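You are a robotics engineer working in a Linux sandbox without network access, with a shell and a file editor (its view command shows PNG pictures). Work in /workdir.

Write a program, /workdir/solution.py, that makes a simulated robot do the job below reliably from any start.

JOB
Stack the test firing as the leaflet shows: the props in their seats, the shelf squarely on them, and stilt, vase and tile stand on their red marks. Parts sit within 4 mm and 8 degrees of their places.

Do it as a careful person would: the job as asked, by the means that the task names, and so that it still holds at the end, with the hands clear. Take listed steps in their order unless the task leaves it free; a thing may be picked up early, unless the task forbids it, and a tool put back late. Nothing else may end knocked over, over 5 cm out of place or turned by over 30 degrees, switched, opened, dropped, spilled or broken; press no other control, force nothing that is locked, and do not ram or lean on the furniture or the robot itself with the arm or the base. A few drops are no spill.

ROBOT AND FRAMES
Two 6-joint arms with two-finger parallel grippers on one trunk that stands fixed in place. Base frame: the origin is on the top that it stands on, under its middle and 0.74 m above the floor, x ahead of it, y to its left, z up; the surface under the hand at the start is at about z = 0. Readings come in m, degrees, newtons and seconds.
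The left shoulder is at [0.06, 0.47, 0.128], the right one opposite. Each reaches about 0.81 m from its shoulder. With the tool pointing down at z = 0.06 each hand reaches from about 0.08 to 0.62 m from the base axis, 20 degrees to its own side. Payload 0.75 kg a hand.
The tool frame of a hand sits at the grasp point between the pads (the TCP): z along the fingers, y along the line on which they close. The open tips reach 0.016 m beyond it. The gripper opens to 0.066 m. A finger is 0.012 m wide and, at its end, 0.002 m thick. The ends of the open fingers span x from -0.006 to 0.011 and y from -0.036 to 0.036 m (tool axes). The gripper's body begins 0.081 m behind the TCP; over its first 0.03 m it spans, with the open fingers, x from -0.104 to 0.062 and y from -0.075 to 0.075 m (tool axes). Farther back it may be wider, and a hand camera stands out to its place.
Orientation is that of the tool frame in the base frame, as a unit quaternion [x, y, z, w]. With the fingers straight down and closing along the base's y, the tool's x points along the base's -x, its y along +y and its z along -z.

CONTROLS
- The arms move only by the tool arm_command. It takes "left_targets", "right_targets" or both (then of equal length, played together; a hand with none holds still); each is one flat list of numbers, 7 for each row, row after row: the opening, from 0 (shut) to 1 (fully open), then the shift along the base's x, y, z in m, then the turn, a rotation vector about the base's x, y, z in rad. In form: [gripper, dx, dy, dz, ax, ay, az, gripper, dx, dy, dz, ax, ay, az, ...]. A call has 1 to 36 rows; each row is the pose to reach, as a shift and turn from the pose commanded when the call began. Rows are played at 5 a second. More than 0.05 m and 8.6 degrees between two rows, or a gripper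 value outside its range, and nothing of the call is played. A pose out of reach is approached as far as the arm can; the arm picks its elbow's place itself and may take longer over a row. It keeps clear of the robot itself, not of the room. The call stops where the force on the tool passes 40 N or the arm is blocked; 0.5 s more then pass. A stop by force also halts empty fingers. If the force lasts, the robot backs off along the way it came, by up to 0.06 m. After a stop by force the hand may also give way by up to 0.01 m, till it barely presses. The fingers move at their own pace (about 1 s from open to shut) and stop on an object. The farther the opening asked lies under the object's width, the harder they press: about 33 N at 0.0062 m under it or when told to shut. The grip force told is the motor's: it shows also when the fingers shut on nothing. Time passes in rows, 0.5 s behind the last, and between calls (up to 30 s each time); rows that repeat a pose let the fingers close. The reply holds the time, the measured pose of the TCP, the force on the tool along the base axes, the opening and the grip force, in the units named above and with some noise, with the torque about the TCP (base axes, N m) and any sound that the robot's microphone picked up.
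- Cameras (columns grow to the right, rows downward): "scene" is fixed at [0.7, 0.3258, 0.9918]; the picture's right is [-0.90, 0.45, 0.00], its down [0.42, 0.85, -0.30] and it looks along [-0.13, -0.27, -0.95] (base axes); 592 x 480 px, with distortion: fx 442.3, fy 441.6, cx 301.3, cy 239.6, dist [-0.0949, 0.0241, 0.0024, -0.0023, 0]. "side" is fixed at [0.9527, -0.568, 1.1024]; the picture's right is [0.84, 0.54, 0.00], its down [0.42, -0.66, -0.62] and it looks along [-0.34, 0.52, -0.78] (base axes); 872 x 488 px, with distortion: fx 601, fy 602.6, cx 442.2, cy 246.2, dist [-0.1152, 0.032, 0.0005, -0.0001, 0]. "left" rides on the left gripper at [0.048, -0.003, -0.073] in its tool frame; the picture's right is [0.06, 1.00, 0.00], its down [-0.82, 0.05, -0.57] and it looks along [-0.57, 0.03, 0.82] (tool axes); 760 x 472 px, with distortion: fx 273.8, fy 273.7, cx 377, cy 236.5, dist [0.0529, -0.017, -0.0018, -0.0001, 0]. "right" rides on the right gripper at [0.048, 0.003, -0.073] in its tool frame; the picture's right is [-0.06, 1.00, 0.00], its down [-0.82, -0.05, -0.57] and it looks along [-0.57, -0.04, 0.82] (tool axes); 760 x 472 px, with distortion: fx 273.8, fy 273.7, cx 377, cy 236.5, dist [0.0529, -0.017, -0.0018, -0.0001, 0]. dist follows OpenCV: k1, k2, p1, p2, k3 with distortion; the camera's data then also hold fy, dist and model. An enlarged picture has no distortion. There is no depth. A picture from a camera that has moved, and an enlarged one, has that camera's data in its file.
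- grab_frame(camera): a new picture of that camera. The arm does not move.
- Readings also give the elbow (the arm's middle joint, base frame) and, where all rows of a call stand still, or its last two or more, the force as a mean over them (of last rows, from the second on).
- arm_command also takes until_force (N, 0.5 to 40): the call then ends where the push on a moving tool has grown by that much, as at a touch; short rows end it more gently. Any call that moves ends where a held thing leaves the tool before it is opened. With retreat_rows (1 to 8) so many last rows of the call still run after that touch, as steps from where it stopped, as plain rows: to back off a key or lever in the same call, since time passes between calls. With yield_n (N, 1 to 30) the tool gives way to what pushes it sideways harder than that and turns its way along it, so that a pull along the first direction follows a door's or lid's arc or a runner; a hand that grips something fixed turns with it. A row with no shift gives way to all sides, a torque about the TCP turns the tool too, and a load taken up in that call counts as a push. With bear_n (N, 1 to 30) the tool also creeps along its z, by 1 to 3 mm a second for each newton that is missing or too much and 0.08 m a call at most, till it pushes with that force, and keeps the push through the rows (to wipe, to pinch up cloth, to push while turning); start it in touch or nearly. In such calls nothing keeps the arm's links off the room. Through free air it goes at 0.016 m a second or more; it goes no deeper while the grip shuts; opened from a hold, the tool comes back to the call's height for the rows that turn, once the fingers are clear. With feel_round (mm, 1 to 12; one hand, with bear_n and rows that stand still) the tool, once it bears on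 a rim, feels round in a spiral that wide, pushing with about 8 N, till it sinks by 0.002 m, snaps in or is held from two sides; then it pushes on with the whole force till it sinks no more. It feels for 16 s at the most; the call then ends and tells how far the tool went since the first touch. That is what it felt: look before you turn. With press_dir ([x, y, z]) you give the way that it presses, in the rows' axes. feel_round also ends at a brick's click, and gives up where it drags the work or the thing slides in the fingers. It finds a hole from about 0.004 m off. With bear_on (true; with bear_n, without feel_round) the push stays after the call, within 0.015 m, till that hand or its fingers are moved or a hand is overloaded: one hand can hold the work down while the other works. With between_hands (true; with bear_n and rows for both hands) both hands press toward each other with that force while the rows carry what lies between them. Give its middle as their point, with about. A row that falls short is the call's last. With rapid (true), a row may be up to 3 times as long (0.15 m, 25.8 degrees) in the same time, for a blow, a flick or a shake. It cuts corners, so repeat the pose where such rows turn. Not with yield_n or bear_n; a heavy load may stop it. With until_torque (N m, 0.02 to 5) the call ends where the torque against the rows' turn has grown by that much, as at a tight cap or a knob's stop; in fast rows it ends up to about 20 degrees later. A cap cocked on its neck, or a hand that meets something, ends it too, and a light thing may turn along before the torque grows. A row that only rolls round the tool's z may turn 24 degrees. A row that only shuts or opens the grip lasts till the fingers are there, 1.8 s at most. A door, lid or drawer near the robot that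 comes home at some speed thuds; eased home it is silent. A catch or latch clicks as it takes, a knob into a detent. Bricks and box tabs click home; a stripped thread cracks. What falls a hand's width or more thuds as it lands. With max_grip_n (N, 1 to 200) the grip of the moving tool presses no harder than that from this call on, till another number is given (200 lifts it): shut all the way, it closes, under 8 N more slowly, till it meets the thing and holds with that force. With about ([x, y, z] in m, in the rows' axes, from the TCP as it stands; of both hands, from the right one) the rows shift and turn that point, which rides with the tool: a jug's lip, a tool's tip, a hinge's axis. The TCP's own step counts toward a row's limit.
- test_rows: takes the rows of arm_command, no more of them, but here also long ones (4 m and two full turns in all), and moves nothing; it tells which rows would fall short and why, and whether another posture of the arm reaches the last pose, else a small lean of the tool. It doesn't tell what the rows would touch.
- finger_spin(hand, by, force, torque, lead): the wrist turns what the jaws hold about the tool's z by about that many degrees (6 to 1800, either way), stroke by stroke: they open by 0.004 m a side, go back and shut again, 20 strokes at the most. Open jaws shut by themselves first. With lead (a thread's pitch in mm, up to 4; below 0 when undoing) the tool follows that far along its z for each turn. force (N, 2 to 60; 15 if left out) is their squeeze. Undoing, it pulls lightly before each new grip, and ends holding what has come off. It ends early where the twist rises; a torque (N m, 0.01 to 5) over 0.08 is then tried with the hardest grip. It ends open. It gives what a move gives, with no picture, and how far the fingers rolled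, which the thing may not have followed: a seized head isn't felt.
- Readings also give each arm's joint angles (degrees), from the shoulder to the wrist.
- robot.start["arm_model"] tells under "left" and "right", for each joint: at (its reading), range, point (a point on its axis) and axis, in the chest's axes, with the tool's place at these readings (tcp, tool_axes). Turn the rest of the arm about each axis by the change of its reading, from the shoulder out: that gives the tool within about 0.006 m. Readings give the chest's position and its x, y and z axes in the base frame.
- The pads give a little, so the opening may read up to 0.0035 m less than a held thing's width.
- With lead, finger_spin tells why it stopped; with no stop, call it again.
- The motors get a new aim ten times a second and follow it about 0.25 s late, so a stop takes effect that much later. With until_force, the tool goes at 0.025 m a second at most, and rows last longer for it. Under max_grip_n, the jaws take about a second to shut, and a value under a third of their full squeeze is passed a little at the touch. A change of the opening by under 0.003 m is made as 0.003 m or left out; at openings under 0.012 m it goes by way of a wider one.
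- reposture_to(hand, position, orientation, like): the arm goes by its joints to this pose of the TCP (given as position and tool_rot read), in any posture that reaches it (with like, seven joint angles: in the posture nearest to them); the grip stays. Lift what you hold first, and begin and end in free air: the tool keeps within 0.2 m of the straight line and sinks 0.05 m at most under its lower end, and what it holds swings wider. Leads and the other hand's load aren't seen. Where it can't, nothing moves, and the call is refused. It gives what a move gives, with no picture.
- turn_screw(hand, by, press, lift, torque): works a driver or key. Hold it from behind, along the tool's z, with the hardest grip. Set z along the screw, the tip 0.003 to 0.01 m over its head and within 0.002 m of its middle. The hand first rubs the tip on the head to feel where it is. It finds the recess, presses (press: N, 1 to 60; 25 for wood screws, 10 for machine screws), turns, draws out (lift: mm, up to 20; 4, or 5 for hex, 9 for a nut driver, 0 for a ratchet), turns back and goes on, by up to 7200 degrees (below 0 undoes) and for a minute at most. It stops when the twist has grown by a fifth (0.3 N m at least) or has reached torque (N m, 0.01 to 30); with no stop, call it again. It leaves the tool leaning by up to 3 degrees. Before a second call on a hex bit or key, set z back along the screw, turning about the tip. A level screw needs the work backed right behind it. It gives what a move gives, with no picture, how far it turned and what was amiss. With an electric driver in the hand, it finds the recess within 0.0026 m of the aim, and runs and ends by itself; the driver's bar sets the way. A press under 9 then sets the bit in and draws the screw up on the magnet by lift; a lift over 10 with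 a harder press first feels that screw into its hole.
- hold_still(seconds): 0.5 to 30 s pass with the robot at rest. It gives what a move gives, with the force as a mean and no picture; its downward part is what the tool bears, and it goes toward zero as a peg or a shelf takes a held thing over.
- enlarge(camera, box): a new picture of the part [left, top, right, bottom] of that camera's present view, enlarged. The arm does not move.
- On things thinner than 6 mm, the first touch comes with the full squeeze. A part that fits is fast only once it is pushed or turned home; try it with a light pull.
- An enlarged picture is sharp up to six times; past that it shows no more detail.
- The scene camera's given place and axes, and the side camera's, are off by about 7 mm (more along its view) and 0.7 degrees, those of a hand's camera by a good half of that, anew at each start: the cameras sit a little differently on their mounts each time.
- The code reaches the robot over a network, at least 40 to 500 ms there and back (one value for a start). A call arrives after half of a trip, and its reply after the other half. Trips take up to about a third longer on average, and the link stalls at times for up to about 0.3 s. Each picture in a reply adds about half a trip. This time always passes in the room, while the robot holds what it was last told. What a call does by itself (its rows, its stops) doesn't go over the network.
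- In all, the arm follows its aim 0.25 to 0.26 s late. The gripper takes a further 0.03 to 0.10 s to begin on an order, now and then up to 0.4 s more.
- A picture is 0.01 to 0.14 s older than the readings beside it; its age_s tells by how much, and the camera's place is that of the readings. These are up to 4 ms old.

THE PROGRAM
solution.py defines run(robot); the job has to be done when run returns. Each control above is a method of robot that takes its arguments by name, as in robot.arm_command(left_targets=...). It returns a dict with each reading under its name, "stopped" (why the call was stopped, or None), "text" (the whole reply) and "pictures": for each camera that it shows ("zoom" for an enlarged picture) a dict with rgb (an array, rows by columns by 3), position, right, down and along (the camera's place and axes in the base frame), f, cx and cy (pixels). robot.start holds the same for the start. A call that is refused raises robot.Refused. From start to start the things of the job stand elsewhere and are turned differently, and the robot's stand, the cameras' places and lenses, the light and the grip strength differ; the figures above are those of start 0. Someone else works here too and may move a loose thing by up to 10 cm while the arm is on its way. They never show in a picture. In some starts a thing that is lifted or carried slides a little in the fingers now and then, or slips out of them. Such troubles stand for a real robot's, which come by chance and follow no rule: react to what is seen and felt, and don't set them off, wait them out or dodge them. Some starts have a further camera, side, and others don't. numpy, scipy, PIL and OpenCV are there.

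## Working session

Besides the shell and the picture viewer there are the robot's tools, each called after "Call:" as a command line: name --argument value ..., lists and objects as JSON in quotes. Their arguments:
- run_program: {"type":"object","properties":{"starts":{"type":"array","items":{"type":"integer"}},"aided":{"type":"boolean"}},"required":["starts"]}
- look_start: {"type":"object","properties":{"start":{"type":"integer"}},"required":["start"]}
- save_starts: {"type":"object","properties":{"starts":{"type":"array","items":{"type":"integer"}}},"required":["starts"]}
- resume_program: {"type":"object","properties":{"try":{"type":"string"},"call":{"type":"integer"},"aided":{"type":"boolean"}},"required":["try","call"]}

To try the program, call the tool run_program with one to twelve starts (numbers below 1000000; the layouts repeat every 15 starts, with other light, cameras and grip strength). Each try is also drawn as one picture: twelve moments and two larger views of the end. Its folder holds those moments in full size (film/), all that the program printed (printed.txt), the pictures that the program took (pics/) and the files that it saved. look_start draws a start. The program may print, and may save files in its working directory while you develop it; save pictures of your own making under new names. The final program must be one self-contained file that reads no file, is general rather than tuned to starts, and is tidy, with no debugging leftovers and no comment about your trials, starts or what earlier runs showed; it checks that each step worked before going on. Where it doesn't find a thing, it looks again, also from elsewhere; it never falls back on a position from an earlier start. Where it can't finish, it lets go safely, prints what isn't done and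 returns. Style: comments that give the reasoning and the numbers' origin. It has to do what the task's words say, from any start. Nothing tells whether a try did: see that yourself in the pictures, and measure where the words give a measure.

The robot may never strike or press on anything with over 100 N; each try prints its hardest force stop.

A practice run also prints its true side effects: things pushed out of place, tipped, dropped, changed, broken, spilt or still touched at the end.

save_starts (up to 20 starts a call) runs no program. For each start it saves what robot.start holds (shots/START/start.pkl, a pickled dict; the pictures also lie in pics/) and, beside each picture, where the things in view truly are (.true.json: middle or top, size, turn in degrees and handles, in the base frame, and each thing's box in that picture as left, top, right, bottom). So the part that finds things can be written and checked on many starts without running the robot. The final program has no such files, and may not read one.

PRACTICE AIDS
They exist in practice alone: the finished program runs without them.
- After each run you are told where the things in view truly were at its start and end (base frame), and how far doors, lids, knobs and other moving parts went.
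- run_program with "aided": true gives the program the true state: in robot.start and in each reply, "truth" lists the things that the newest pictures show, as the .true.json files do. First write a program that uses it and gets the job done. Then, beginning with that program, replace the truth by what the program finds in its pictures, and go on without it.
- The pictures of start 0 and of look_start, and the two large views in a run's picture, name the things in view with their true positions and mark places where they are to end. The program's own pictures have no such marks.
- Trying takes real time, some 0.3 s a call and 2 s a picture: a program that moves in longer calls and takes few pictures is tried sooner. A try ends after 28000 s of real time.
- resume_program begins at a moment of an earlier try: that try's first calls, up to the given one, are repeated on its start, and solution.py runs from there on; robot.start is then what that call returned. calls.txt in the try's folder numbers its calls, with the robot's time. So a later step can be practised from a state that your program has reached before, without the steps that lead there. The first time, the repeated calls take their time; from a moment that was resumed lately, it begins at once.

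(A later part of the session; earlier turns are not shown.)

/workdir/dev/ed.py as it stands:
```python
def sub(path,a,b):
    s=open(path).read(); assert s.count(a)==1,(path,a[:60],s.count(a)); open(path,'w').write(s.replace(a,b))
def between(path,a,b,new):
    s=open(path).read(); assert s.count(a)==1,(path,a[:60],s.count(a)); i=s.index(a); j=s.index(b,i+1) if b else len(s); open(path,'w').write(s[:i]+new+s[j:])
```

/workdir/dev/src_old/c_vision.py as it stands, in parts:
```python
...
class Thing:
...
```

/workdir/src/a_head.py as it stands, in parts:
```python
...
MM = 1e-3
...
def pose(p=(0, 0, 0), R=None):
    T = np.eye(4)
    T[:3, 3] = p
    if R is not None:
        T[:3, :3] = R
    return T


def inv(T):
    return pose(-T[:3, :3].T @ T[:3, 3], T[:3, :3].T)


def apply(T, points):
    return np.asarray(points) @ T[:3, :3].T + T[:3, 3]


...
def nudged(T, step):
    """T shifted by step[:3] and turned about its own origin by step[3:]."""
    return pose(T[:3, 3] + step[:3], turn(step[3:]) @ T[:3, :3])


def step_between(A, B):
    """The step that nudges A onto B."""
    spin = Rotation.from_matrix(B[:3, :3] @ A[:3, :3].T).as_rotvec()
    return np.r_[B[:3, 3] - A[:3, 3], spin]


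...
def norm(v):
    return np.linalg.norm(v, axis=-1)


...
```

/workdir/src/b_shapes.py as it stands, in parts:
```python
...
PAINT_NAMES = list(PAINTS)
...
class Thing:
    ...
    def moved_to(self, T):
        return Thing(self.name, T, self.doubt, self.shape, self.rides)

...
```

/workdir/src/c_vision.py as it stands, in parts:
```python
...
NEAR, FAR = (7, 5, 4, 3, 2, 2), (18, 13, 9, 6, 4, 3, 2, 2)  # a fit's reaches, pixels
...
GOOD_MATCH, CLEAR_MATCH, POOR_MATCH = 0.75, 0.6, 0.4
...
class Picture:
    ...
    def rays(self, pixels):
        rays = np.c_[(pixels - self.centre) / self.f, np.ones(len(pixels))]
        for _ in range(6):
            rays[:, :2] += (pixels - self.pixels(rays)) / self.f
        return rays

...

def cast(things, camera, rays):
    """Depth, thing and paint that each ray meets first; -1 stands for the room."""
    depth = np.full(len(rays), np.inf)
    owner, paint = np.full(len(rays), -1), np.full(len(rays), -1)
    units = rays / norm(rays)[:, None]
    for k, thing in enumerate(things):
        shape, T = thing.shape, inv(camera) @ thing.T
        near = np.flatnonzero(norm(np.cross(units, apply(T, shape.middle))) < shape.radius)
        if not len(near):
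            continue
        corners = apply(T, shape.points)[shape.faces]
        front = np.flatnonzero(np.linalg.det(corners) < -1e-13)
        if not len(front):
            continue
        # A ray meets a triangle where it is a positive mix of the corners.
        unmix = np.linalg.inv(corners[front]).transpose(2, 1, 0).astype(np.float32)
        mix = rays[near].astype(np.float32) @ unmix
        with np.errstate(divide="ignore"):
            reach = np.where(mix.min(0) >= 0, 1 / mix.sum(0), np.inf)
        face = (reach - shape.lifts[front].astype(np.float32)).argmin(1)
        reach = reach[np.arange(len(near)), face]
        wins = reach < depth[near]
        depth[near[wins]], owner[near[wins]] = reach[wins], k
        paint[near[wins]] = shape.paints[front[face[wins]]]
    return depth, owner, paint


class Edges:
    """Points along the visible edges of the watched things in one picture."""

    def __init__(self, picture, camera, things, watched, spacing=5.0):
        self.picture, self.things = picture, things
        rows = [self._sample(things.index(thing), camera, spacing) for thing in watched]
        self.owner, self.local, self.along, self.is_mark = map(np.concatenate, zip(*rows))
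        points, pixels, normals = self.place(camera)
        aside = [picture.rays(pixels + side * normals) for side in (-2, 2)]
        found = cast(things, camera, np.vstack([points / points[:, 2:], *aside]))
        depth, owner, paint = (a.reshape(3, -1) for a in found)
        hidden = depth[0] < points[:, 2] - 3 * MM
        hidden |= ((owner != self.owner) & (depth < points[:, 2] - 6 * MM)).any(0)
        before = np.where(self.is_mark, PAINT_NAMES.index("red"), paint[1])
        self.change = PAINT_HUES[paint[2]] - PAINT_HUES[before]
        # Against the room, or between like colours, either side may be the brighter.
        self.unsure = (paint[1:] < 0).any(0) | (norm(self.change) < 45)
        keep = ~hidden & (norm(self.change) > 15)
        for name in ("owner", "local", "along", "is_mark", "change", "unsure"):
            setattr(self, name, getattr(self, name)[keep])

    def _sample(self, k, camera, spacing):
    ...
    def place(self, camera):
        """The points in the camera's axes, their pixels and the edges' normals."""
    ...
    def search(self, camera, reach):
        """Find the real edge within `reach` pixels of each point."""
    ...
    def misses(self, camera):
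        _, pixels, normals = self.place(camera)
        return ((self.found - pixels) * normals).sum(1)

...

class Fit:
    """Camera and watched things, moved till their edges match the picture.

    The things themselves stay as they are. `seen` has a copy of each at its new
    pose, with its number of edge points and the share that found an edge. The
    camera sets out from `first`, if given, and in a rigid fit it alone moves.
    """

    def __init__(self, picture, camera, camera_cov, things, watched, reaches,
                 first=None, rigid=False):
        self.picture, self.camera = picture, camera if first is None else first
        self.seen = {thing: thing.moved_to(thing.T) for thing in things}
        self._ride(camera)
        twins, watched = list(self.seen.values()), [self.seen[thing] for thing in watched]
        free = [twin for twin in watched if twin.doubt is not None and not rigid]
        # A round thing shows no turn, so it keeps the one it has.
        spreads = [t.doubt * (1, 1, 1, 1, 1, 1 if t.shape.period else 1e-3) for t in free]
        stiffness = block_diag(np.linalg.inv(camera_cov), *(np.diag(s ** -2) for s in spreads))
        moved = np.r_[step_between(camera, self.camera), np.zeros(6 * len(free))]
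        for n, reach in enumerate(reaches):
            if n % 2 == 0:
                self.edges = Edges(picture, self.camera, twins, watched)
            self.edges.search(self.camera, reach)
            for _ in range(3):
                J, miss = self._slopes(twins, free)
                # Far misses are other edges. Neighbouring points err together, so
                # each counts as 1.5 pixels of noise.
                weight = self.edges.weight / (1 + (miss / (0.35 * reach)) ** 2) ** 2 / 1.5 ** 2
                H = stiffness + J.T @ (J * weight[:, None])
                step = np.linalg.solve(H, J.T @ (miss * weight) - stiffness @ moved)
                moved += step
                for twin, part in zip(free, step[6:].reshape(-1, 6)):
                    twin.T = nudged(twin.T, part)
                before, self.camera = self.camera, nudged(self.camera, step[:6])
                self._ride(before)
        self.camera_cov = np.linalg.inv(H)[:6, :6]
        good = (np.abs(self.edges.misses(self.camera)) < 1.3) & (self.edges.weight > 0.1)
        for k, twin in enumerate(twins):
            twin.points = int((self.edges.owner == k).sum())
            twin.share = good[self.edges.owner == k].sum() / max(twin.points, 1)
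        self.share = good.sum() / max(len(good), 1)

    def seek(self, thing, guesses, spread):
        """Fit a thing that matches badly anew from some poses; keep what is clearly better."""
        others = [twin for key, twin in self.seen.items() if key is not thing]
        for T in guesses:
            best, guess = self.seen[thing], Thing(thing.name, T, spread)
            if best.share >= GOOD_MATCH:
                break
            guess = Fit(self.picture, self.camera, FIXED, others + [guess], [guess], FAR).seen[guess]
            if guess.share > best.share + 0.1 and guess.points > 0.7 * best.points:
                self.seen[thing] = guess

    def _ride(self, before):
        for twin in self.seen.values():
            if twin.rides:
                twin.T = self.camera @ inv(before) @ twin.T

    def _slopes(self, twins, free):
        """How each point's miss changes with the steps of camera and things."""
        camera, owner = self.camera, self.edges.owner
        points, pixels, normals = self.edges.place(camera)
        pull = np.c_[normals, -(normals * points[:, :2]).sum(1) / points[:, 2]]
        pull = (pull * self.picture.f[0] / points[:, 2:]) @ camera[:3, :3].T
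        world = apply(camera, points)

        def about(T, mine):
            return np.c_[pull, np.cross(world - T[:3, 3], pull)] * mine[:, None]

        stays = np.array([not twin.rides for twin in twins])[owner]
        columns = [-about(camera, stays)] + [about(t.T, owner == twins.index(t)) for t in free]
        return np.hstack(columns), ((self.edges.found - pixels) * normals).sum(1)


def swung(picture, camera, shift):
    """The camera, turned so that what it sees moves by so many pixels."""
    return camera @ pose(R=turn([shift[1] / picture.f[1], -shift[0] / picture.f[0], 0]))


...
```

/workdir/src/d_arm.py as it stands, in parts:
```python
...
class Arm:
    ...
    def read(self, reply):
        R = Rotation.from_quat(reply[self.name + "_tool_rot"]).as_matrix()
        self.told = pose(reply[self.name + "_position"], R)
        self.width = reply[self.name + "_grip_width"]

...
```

View /workdir/v/a.png

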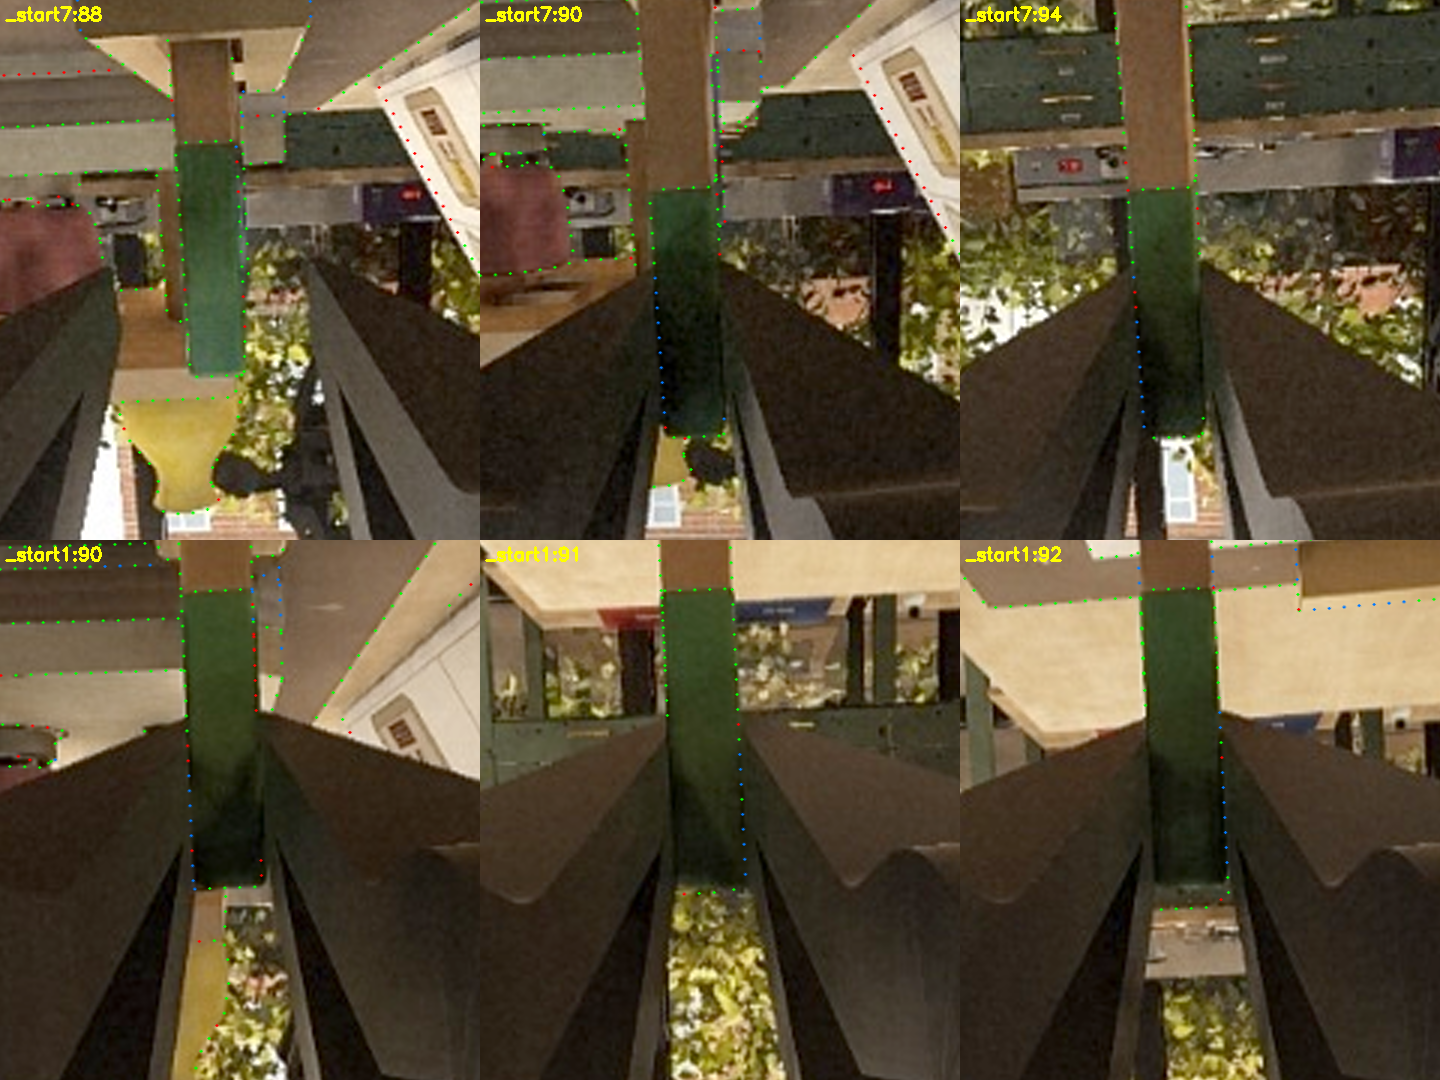

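```bash
cd /workdir && cp -r src bak/src_0110 && python - <<'EOF'
exec(open('/workdir/dev/ed.py').read())
f='src/c_vision.py'
sub(f,'''def cast(things, camera, rays):''','''# A picture, the pose expected of its camera, that pose's covariance, and balls
# (x, y, z, radius) round the robot, which may hide things.
View = collections.namedtuple("View", "picture camera cov balls", defaults=[np.zeros((0, 4))])


def cast(things, camera, rays):''')
between(f,'''    def __init__(self, picture, camera, things, watched, spacing=5.0):''','''        before = np.where''','''    def __init__(self, view, camera, things, watched, spacing=5.0):
        self.picture, self.things = view.picture, things
        rows = [self._sample(things.index(thing), camera, spacing) for thing in watched]
        self.owner, self.local, self.along, self.is_mark = map(np.concatenate, zip(*rows))
        points, pixels, normals = self.place(camera)
        aside = [self.picture.rays(pixels + side * normals) for side in (-2, 2)]
        found = cast(things, camera, np.vstack([points / points[:, 2:], *aside]))
        depth, owner, paint = (a.reshape(3, -1) for a in found)
        hidden = depth[0] < points[:, 2] - 3 * MM
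        # Next to a finger, a thing lies in too deep a shade to be seen.
        covered = (depth < points[:, 2] - 6 * MM) | (paint == PAINT_NAMES.index("black"))
        hidden |= (covered & (owner != self.owner)).any(0)
        balls, units = apply(inv(camera), view.balls[:, :3]), points / norm(points)[:, None]
        hidden |= (norm(np.cross(units[:, None], balls)) < view.balls[:, 3]).any(1)
''')
between(f,'class Fit:','def swung(','''class Fit:
    """Cameras and watched things, moved till their edges match the views.

    The things themselves stay as they are: `seen` has a copy of each at its new
    pose. Things that ride go with the first camera, which sets out from `first`,
    if that is given. In a rigid fit the cameras alone move.
    """

    def __init__(self, views, things, watched, reaches, first=None, rigid=False):
        self.views, self.cameras = views, [view.camera for view in views]
        self.seen = {thing: thing.moved_to(thing.T) for thing in things}
        twins, watched = list(self.seen.values()), [self.seen[thing] for thing in watched]
        free = [twin for twin in watched if twin.doubt is not None and not rigid]
        # A round thing shows no turn about its axis, so it keeps the one it has.
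        stiffness = block_diag(*(np.linalg.inv(view.cov) for view in views), *(
            np.diag(twin.doubt ** -2) + (0 if twin.shape.period else 1e9) * np.outer(axis, axis)
            for twin in free for axis in [np.r_[0, 0, 0, twin.T[:3, 2]]]))
        moved = np.zeros(len(stiffness))
        if first is not None:
            moved[:6] = step_between(self.camera, first)
            self._move(moved, free)
        for n, reach in enumerate(reaches):
            if n % 2 == 0:
                self.edges = [Edges(*pair, twins, watched) for pair in zip(views, self.cameras)]
            for edges, camera in zip(self.edges, self.cameras):
                edges.search(camera, reach)
            for _ in range(3):
                rows = [self._slopes(k, twins, free) for k in range(len(views))]
                J, miss, weight = map(np.concatenate, zip(*rows))
                # Far misses are other edges. Neighbouring points err together, so
                # each counts as 1.5 pixels of noise.
                weight = weight / (1 + (miss / (0.35 * reach)) ** 2) ** 2 / 1.5 ** 2
                H = stiffness + J.T @ (J * weight[:, None])
                step = np.linalg.solve(H, J.T @ (miss * weight) - stiffness @ moved)
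                moved += step
                self._move(step, free)
        self.camera_cov = np.linalg.inv(H)[:6, :6]
        self.good = [(np.abs(edges.misses(camera)) < 1.3) & (edges.weight > 0.1)
                     for edges, camera in zip(self.edges, self.cameras)]
        self.share = self.good[0].sum() / max(len(self.good[0]), 1)
        for thing, twin in self.seen.items():
            twin.points, twin.share = self.match(thing)

    @property
    def camera(self):
        return self.cameras[0]

    def match(self, thing, view=0):
        """A thing's edge points in a view, and the share of them that found an edge."""
        good = self.good[view][self.edges[view].owner == list(self.seen).index(thing)]
        return len(good), good.sum() / max(len(good), 1)

    def _move(self, step, free):
        steps, before = step.reshape(-1, 6), self.camera
        self.cameras = [nudged(*pair) for pair in zip(self.cameras, steps)]
        for twin, part in zip(free, steps[len(self.cameras):]):
            twin.T = nudged(twin.T, part)
        for twin in self.seen.values():
            if twin.rides:
                twin.T = self.camera @ inv(before) @ twin.T

    def _slopes(self, view, twins, free):
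        """How a view's misses change with the steps; the misses; and their weights."""
        edges, camera = self.edges[view], self.cameras[view]
        points, pixels, normals = edges.place(camera)
        pull = np.c_[normals, -(normals * points[:, :2]).sum(1) / points[:, 2]]
        pull = (pull * edges.picture.f[0] / points[:, 2:]) @ camera[:3, :3].T
        world = apply(camera, points)

        def about(T, part):
            return np.c_[pull, np.cross(world - T[:3, 3], pull)] * part[:, None]

        rides = np.array([float(twin.rides) for twin in twins])[edges.owner]
        columns = [about(T, rides * (k == 0) - (k == view)) for k, T in enumerate(self.cameras)]
        columns += [about(twin.T, edges.owner == twins.index(twin)) for twin in free]
        return np.hstack(columns), ((edges.found - pixels) * normals).sum(1), edges.weight


def refit(views, things, thing, guesses, spread):
    """The pose of one thing that best explains the views, if clearly better than its own."""
    others = [other for other in things if other is not thing]

    def fitted(T, doubt, reaches):
        guess = Thing(thing.name, T, doubt, thing.shape)
        fit = Fit(views, others + [guess], [guess], reaches)
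        good = np.concatenate(fit.good)
        return good.sum() / (len(good) + 10), fit.seen[guess].T

    score, T = fitted(thing.T, None, NEAR[-1:])
    if score < GOOD_MATCH:
        T = max([(score + 0.1, T)] + [fitted(guess, spread, FAR) for guess in guesses],
                key=lambda pair: pair[0])[1]
    return T


''')
EOF
sed -n '/^def swung/,$p' src/c_vision.py; python - <<'EOF'
import pickle
S=pickle.load(open('/workdir/runs/030_start2/scenes.pkl','rb'))
print(len(S)); print({k:(v if k!='rgb' else v.shape) for k,v in S[0]['zooms'][0].items()})
import cv2; print(cv2.imdecode(S[0]['zooms'][0]['rgb'],1).shape)
EOF
```

```text
def swung(picture, camera, shift):
    """The camera, turned so that what it sees moves by so many pixels."""
    return camera @ pose(R=turn([shift[1] / picture.f[1], -shift[0] / picture.f[0], 0]))


def slid(picture, camera, thing, shift):
    """The thing's pose, moved level so that it shows so many pixels aside."""
    pixel = picture.pixels(apply(inv(camera), thing.middle)) + shift
    ray = camera[:3, :3] @ picture.rays(pixel[None])[0]
    way = camera[:3, 3] - thing.middle
    return shifted(thing.T, way - ray * way[2] / ray[2])


12
{'position': array([0.7017, 0.2153, 1.0088]), 'right': array([-0.7784,  0.6278,  0.    ]), 'down': array([ 0.6131,  0.7601, -0.2155]), 'along': array([-0.1353, -0.1677, -0.9765]), 'f': 1145.6, 'cx': 311.0, 'cy': 453.4, 'age_s': 0.103, 'rgb': (100680,)}
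(483, 592, 3)
```

```bash
cd /workdir; wc -l src/*.py dev/*.py; ls runs | tail -30; cat src/a_head.py src/b_shapes.py
```

```text
   102 src/a_head.py
   262 src/b_shapes.py
   313 src/c_vision.py
   146 src/d_arm.py
   239 src/e_hand.py
   129 src/f_plan.py
    15 src/g_scene.py
   176 src/h_job.py
    26 dev/aid.py
    77 dev/base.py
    50 dev/calib.py
    74 dev/calibf.py
    27 dev/e1.py
    32 dev/e10.py
    31 dev/e11.py
    29 dev/e12.py
    35 dev/e13.py
    29 dev/e2.py
    24 dev/e3.py
    38 dev/e4.py
    21 dev/e5.py
    34 dev/e6.py
    28 dev/e7.py
    28 dev/e8.py
    27 dev/e9.py
     4 dev/ed.py
     6 dev/fin.py
    33 dev/ld.py
    10 dev/show.py
     9 dev/show2.py
    23 dev/t1.py
    25 dev/t10.py
    18 dev/t11.py
    21 dev/t12.py
    10 dev/t13.py
    10 dev/t14.py
    13 dev/t15.py
    16 dev/t16.py
    16 dev/t17.py
    15 dev/t18.py
    28 dev/t19.py
    28 dev/t2.py
     8 dev/t20.py
     8 dev/t21.py
    10 dev/t22.py
    10 dev/t23.py
    10 dev/t24.py
     8 dev/t25.py
     9 dev/t3.py
    10 dev/t4.py
    16 dev/t5.py
    28 dev/t6.py
     4 dev/t7.py
    17 dev/t8.py
    10 dev/t9.py
    67 dev/trace.py
    14 dev/truth.py
    23 dev/util.py
    20 dev/vis.py
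  2549 total
013_start14
013_start8
014_start14
015_start1
015_start14
016_start14
017_start14
018_start14
019_start0
020_start0
021_start0
022_start0
023_start0
024_start0
025_start0
025_start10
025_start14
026_start0
028_start1
028_start14
029_start1
029_start14
030_start1
030_start2
030_start3
030_start4
030_start5
030_start6
030_start7
030_start8
"""Stack the test firing as its leaflet shows.

The leaflet's order is: stilt on the slab's red ring, bowl on the stilt, three
props in their seats, shelf on the props, vase on the shelf's red ring, stand on
its red oblong, and the two tiles in the stand.

The arms are soft and their readings are off by degrees, while seats and slots
leave about a millimetre. So every move is steered by the hand's own camera,
which sees fingers, part and target in one picture.
"""
import collections
import functools
import itertools

import cv2
import numpy as np
from scipy.linalg import block_diag
from scipy.spatial.transform import Rotation

MM = 1e-3
DEG = np.pi / 180
UP = np.array([0.0, 0.0, 1.0])


class Trouble(Exception):
    """A step did not go as planned, and the robot has to look again."""


# ---------------------------------------------------------------------------
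# Poses are 4 x 4 matrices, in metres. A step is a shift and a rotation vector.
# ---------------------------------------------------------------------------
def pose(p=(0, 0, 0), R=None):
    T = np.eye(4)
    T[:3, 3] = p
    if R is not None:
        T[:3, :3] = R
    return T


def inv(T):
    return pose(-T[:3, :3].T @ T[:3, 3], T[:3, :3].T)


def apply(T, points):
    return np.asarray(points) @ T[:3, :3].T + T[:3, 3]


def turn(rotvec):
    return Rotation.from_rotvec(rotvec).as_matrix()


def rot_y(a):
    c, s = np.cos(a), np.sin(a)
    return np.array([[c, 0, s], [0, 1, 0], [-s, 0, c]])


def rot_z(a):
    c, s = np.cos(a), np.sin(a)
    return np.array([[c, -s, 0], [s, c, 0], [0, 0, 1]])


def nudged(T, step):
    """T shifted by step[:3] and turned about its own origin by step[3:]."""
    return pose(T[:3, 3] + step[:3], turn(step[3:]) @ T[:3, :3])


def step_between(A, B):
    """The step that nudges A onto B."""
    spin = Rotation.from_matrix(B[:3, :3] @ A[:3, :3].T).as_rotvec()
    return np.r_[B[:3, 3] - A[:3, 3], spin]


def shifted(T, shift):
    return pose(T[:3, 3] + shift, T[:3, :3])


def spun(T, angle):
    """T turned about the vertical through its origin."""
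    return pose(T[:3, 3], rot_z(angle) @ T[:3, :3])


def yaw_of(T):
    return np.arctan2(T[1, 0] - T[0, 1], T[0, 0] + T[1, 1])


def lean_of(T):
    return np.arccos(np.clip(T[2, 2], -1, 1))


def wrap(a, period=2 * np.pi):
    return (a + period / 2) % period - period / 2


def norm(v):
    return np.linalg.norm(v, axis=-1)


def doubt(across, up, lean, yaw):
    """Standard deviations of a step, from mm and degrees."""
    return np.array([across * MM] * 2 + [up * MM] + [lean * DEG] * 2 + [yaw * DEG])


# ---------------------------------------------------------------------------
# Shapes. Sizes are in mm, measured in enlarged pictures of the parts. Each
# shape has its origin in the middle of its foot.
# ---------------------------------------------------------------------------
# Typical RGB of each surface. Only the way the colour changes across an edge
# is used, so the light and a camera's colour cast matter little.
PAINTS = dict(
    table=(205, 170, 120), board=(108, 82, 63), wood=(190, 155, 100),
    slab=(222, 205, 162), slab_side=(165, 148, 115), band=(55, 48, 42),
    seat=(175, 155, 118), red=(135, 58, 36), wash=(228, 218, 200),
    clay=(210, 165, 112), clay_side=(178, 128, 80), hole=(60, 42, 28),
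    stilt=(222, 210, 188), stilt_side=(175, 160, 135), pink=(205, 105, 110),
    pink_inside=(115, 48, 58), yellow=(205, 165, 35), brick=(175, 78, 44),
    slot=(60, 22, 13), green=(95, 155, 95), blue=(85, 110, 180),
    paper=(205, 198, 185), black=(25, 22, 20), room=(140, 130, 115))
PAINT_NAMES = list(PAINTS)
MARK_WIDTH = 1.6 * MM


def circle(r, x=0, y=0, n=32):
    a = np.arange(n) * 2 * np.pi / n
    return np.c_[x + r * np.cos(a), y + r * np.sin(a)]


def oblong(half_x, half_y, x=0, y=0, cut=0):
    """An anticlockwise outline, with its corners cut off if asked."""
    if cut:
        half = [(half_x, half_y - cut), (half_x - cut, half_y),
                (cut - half_x, half_y), (-half_x, half_y - cut)]
    else:
        half = [(half_x, half_y), (-half_x, half_y)]
    return np.r_[np.array(half), -np.array(half)] + (x, y)


def at_height(outline, z):
    return np.c_[outline, np.full(len(outline), z)]


class Shape:
    """Painted triangles and red lines to see it by, and solids to keep clear of.

    `period` is the turn about the vertical after which it looks the same; a
    round shape has 0.
    """

    def __init__(self, period=360):
        self.period = period * DEG
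        self.points, self.faces, self.paints, self.lifts = [], [], [], []
        self.marks, self.solids = np.zeros((0, 2, 3)), np.zeros((0, 7))

    def _add(self, points, faces, paints, lift=0.0):
        self.faces += list(np.add(faces, len(self.points)))
        self.points += list(points * MM)
        self.paints += [PAINT_NAMES.index(paint) for paint in paints]
        self.lifts += [lift] * len(faces)
        return self

    def loft(self, rings, paints):
        """A body through (outline, z) rings. Paints run from the foot to the top,
        and a body that closes on itself has no top."""
        n = len(rings[0][0])
        fan = np.array([(0, i, i + 1) for i in range(1, n - 1)])
        band = np.array([face for i in range(n) for j in [(i + 1) % n]
                         for face in ((i, j, j + n), (i, j + n, i + n))])
        parts = [(band + k * n, paints[k]) for k in range(len(rings) - 1)]
        if len(paints) == len(rings):
            parts += [(fan[:, ::-1], paints[0]), (fan + (len(rings) - 1) * n, paints[-1])]
        return self._add(np.vstack([at_height(*ring) for ring in rings]),
                         np.vstack([faces for faces, _ in parts]),
                         [paint for faces, paint in parts for _ in faces])

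    def lathe(self, profile, paints, x=0, y=0, n=32):
        return self.loft([(circle(r, x, y, n), z) for r, z in profile], paints)

    def block(self, half_x, half_y, low, high, side, top, x=0, y=0):
        outline = oblong(half_x, half_y, x, y)
        self.solid(low, high, half_x, half_y, x=x, y=y)
        return self.loft([(outline, low), (outline, high)], [side, top])

    def opening(self, outline, z, paint):
        """A recess, drawn as a dark patch that shows through the top face."""
        fan = [(0, i, i + 1) for i in range(1, len(outline) - 1)]
        return self._add(at_height(outline, z), fan, [paint] * len(fan), lift=4.5 * MM)

    def mark(self, outline, z):
        line = at_height(outline, z) * MM
        self.marks = np.r_[self.marks, np.stack([line, np.roll(line, -1, 0)], 1)]
        return self

    def solid(self, low, high, half_x=0, half_y=0, r=0, x=0, y=0):
        """An upright box grown sideways by r; without the box, a cylinder."""
        row = np.array([[x, y, (low + high) / 2, half_x, half_y, (high - low) / 2, r]])
        self.solids = np.r_[self.solids, row * MM]
        return self

    def done(self):
        self.points, self.faces = np.array(self.points), np.array(self.faces)
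        self.paints, self.lifts = np.array(self.paints), np.array(self.lifts)
        a, b, c = self.points[self.faces].transpose(1, 0, 2)
        self.normals = np.cross(b - a, c - a)
        sides = {}
        for k, face in enumerate(self.faces.tolist()):
            for i, j in zip(face, face[1:] + face[:1]):
                sides.setdefault((min(i, j), max(i, j)), []).append(k)
        self.edges = np.array(list(sides))
        self.sides = np.array([(s[0], s[-1]) for s in sides.values()])
        self.low, self.high = self.points.min(0), self.points.max(0)
        self.middle = (self.low + self.high) / 2
        self.radius = norm(self.points - self.middle).max()
        return self

    def skin(self):
        """Points some 7 mm apart all over the surface, the corners among them."""
        points = [self.points]
        for corners in self.points[self.faces]:
            n = int(norm(corners - np.roll(corners, 1, 0)).max() / (5 * MM)) + 1
            i, j = np.triu_indices(n + 1)
            points.append(np.c_[i, j - i, n - j] / n @ corners)
        points = np.vstack(points)
        return points[np.unique(np.round(points / (7 * MM)), axis=0, return_index=True)[1]]


def board_shape():
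    shape = Shape().block(139.1, 338.9, 0, 12, "table", "board")
    shape.block(12.6, 49.5, 12, 26, "wood", "wood", x=-85, y=-180)  # the tiles' rack
    for y in (180, 290):  # the shelf's rests
        shape.block(47.5, 6, 12, 42, "wood", "wood", x=-62.5, y=y)
    return shape.done()


def slab_shape():
    outline = oblong(80.2, 100.1, cut=15)
    shape = Shape().loft([(outline, z) for z in (0, 5, 17.7, 30)],
                         ["slab_side", "band", "slab_side", "slab"])
    for x, y, _ in SEATS:
        shape.opening(circle(13.5, x, y), 30, "seat")
    return shape.mark(circle(24, *STILT_MARK[:2], n=48), 30).solid(0, 30, 62, 82, 18).done()


def shelf_shape():
    outline = oblong(62, 82)
    shape = Shape().loft([(outline, 0), (outline, 10)], ["clay", "wash"]).solid(0, 10, 13, 12)
    for side in (-1, 1):
        shape.opening(oblong(12.9, 12.9, 0, 25 * side, cut=1.5), 10, "hole")
        shape.solid(0, 10, 24.5, 82, x=37.5 * side).solid(0, 10, 13, 22, y=60 * side)
    shape.mark(circle(21, *VASE_MARK[:2], n=48), 10)
    return shape.mark(oblong(15, 40, *STAND_MARK[:2]), 10).done()


def stilt_shape():
    shape = Shape(120).lathe([(21, 0), (21, 9.3), (12, 9.3), (12, 0), (21, 0)],
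                             ["stilt_side", "stilt", "stilt_side", "stilt_side"])
    for x, y in -circle(16, n=3):
        shape.lathe([(3.3, 9.3), (1.4, 14)], ["stilt_side", "stilt"], x, y, n=12)
    return shape.solid(0, 9.3, r=21.3).solid(9.3, 14, r=18).done()


def stand_shape():
    shape = Shape(180).block(12.9, 37, 0, 18, "brick", "brick")
    for x, y, _ in SLOTS.values():
        shape.opening(oblong(3.95, 13.4, x, y), 17.3, "slot")
    return shape.done()


def tile_shape(glaze):
    outline = oblong(3.5, 13)
    shape = Shape(180).loft([(outline, z) for z in (0, 20.7, 50)], ["clay_side", glaze, glaze])
    return shape.solid(0, 50, 3.5, 13).done()


def finger_shape(side):
    """In tool axes, from the inner edge of the tip. The wedge has a bulge at its root."""
    sections = [(-81, -24, 19, 8, 27), (-58, -24, 26, 7.3, 27), (-44, -23, 25.5, 6, 27),
                (-39, -21.7, 18.8, 5.4, 26.5), (16, -1.8, 8.2, -0.1, 1.55)]
    rings = [(oblong((x1 - x0) / 2, (y1 - y0) / 2, (x1 + x0) / 2, side * (y1 + y0) / 2), z)
             for z, x0, x1, y0, y1 in sections]
    return Shape().loft(rings, ["black"] * 5).done()


# Where each part's foot belongs on the thing that bears it, as the leaflet shows.
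STILT_MARK, BOWL_REST = (18, 0, 30), (0, 0, 14)
SEATS = [(-47, 0, 26), (42, -62, 26), (42, 62, 26)]
SHELF_REST = (0, 0, 90)
VASE_MARK, STAND_MARK = (-37, 0, 10), (40, 0, 10)
SLOTS = {"blue tile": (0, -18, 5), "green tile": (0, 18, 5)}
RACK_SLOTS = [(-85, -210, 17), (-85, -150, 17)]

SHAPES = {
    "table": Shape().block(365, 700, -20, 0, "table", "table", x=265).done(),
    "board": board_shape(),
    "slab": slab_shape(),
    "shelf": shelf_shape(),
    "stilt": stilt_shape(),
    "stand": stand_shape(),
    "blue tile": tile_shape("blue"),
    "green tile": tile_shape("green"),
    "prop": Shape(0).lathe([(11.4, 0), (12.5, 1.1), (12.5, 62.9), (11.4, 64)],
                           ["clay_side", "clay_side", "clay", "clay"])
                    .opening(circle(5, n=20), 64, "hole").solid(0, 64, r=12.8).done(),
    "bowl": Shape(0).lathe([(22.9, 0), (26, 4.2), (28.1, 13.7), (28.3, 25), (28.5, 36),
                            (25, 36), (25, 13), (18, 4)], ["pink"] * 5 + ["pink_inside"] * 3)
                    .solid(0, 36, r=28.5).done(),
    "vase": Shape(0).lathe([(17.6, 0), (23.9, 8.3), (26.3, 21.6), (23.4, 37.6), (12.2, 54.6),
                            (11, 62.9), (14, 70)], ["yellow"] * 7)
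                    .opening(circle(9, n=20), 70, "hole")
                    .solid(0, 38, r=26.3).solid(38, 48, r=22).solid(48, 70, r=15).done(),
    # The leaflet's sheet, in axes along its slant, from the middle of its foot edge.
    "leaflet": Shape().block(151.5, 210, -2, 0, "paper", "paper", x=-151.5).done(),
}
FINGERS = {side: finger_shape(side) for side in (-1, 1)}
LEAFLET_SLANT = rot_y(61 * DEG)


class Thing:
    """A shape at a pose. Its doubt holds it near that pose in a fit; None fixes it."""

    def __init__(self, name, T, doubt=None, shape=None, rides=False):
        self.name, self.T, self.doubt, self.rides = name, T, doubt, rides
        self.shape = shape or SHAPES[name]
        # Of the last look: its edge points in view, and the share of them that matched.
        self.points, self.share = 0, 0.0

    @property
    def in_sight(self):
        return self.points >= 20 and self.share >= 0.45

    @property
    def p(self):
        return self.T[:3, 3]

    @property
    def middle(self):
        return apply(self.T, self.shape.middle)

    def moved_to(self, T):
        return Thing(self.name, T, self.doubt, self.shape, self.rides)

    def distances(self, points):
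        """How far each point lies outside the solids (below 0 inside)."""
        solids = self.shape.solids[:, None]
        beyond = np.abs(apply(inv(self.T), points) - solids[..., :3]) - solids[..., 3:6]
        x, y, z = beyond.transpose(2, 0, 1)
        aside = box_distance(x, y) - solids[..., 6]
        return box_distance(aside, z).min(0)


def box_distance(a, b):
    """The distance from a corner, given how far a point lies beyond its two sides."""
    return np.hypot(np.maximum(a, 0), np.maximum(b, 0)) + np.minimum(np.maximum(a, b), 0)


def clearance(points, radii, things, enough=30 * MM):
    """The least gap between some balls and the things, up to `enough`."""
    radii = np.broadcast_to(radii, len(points))
    for thing in things:
        near = norm(points - thing.middle) - radii < thing.shape.radius + max(enough, 0)
        if near.any():
            enough = min(enough, (thing.distances(points[near]) - radii[near]).min())
    return enough
```

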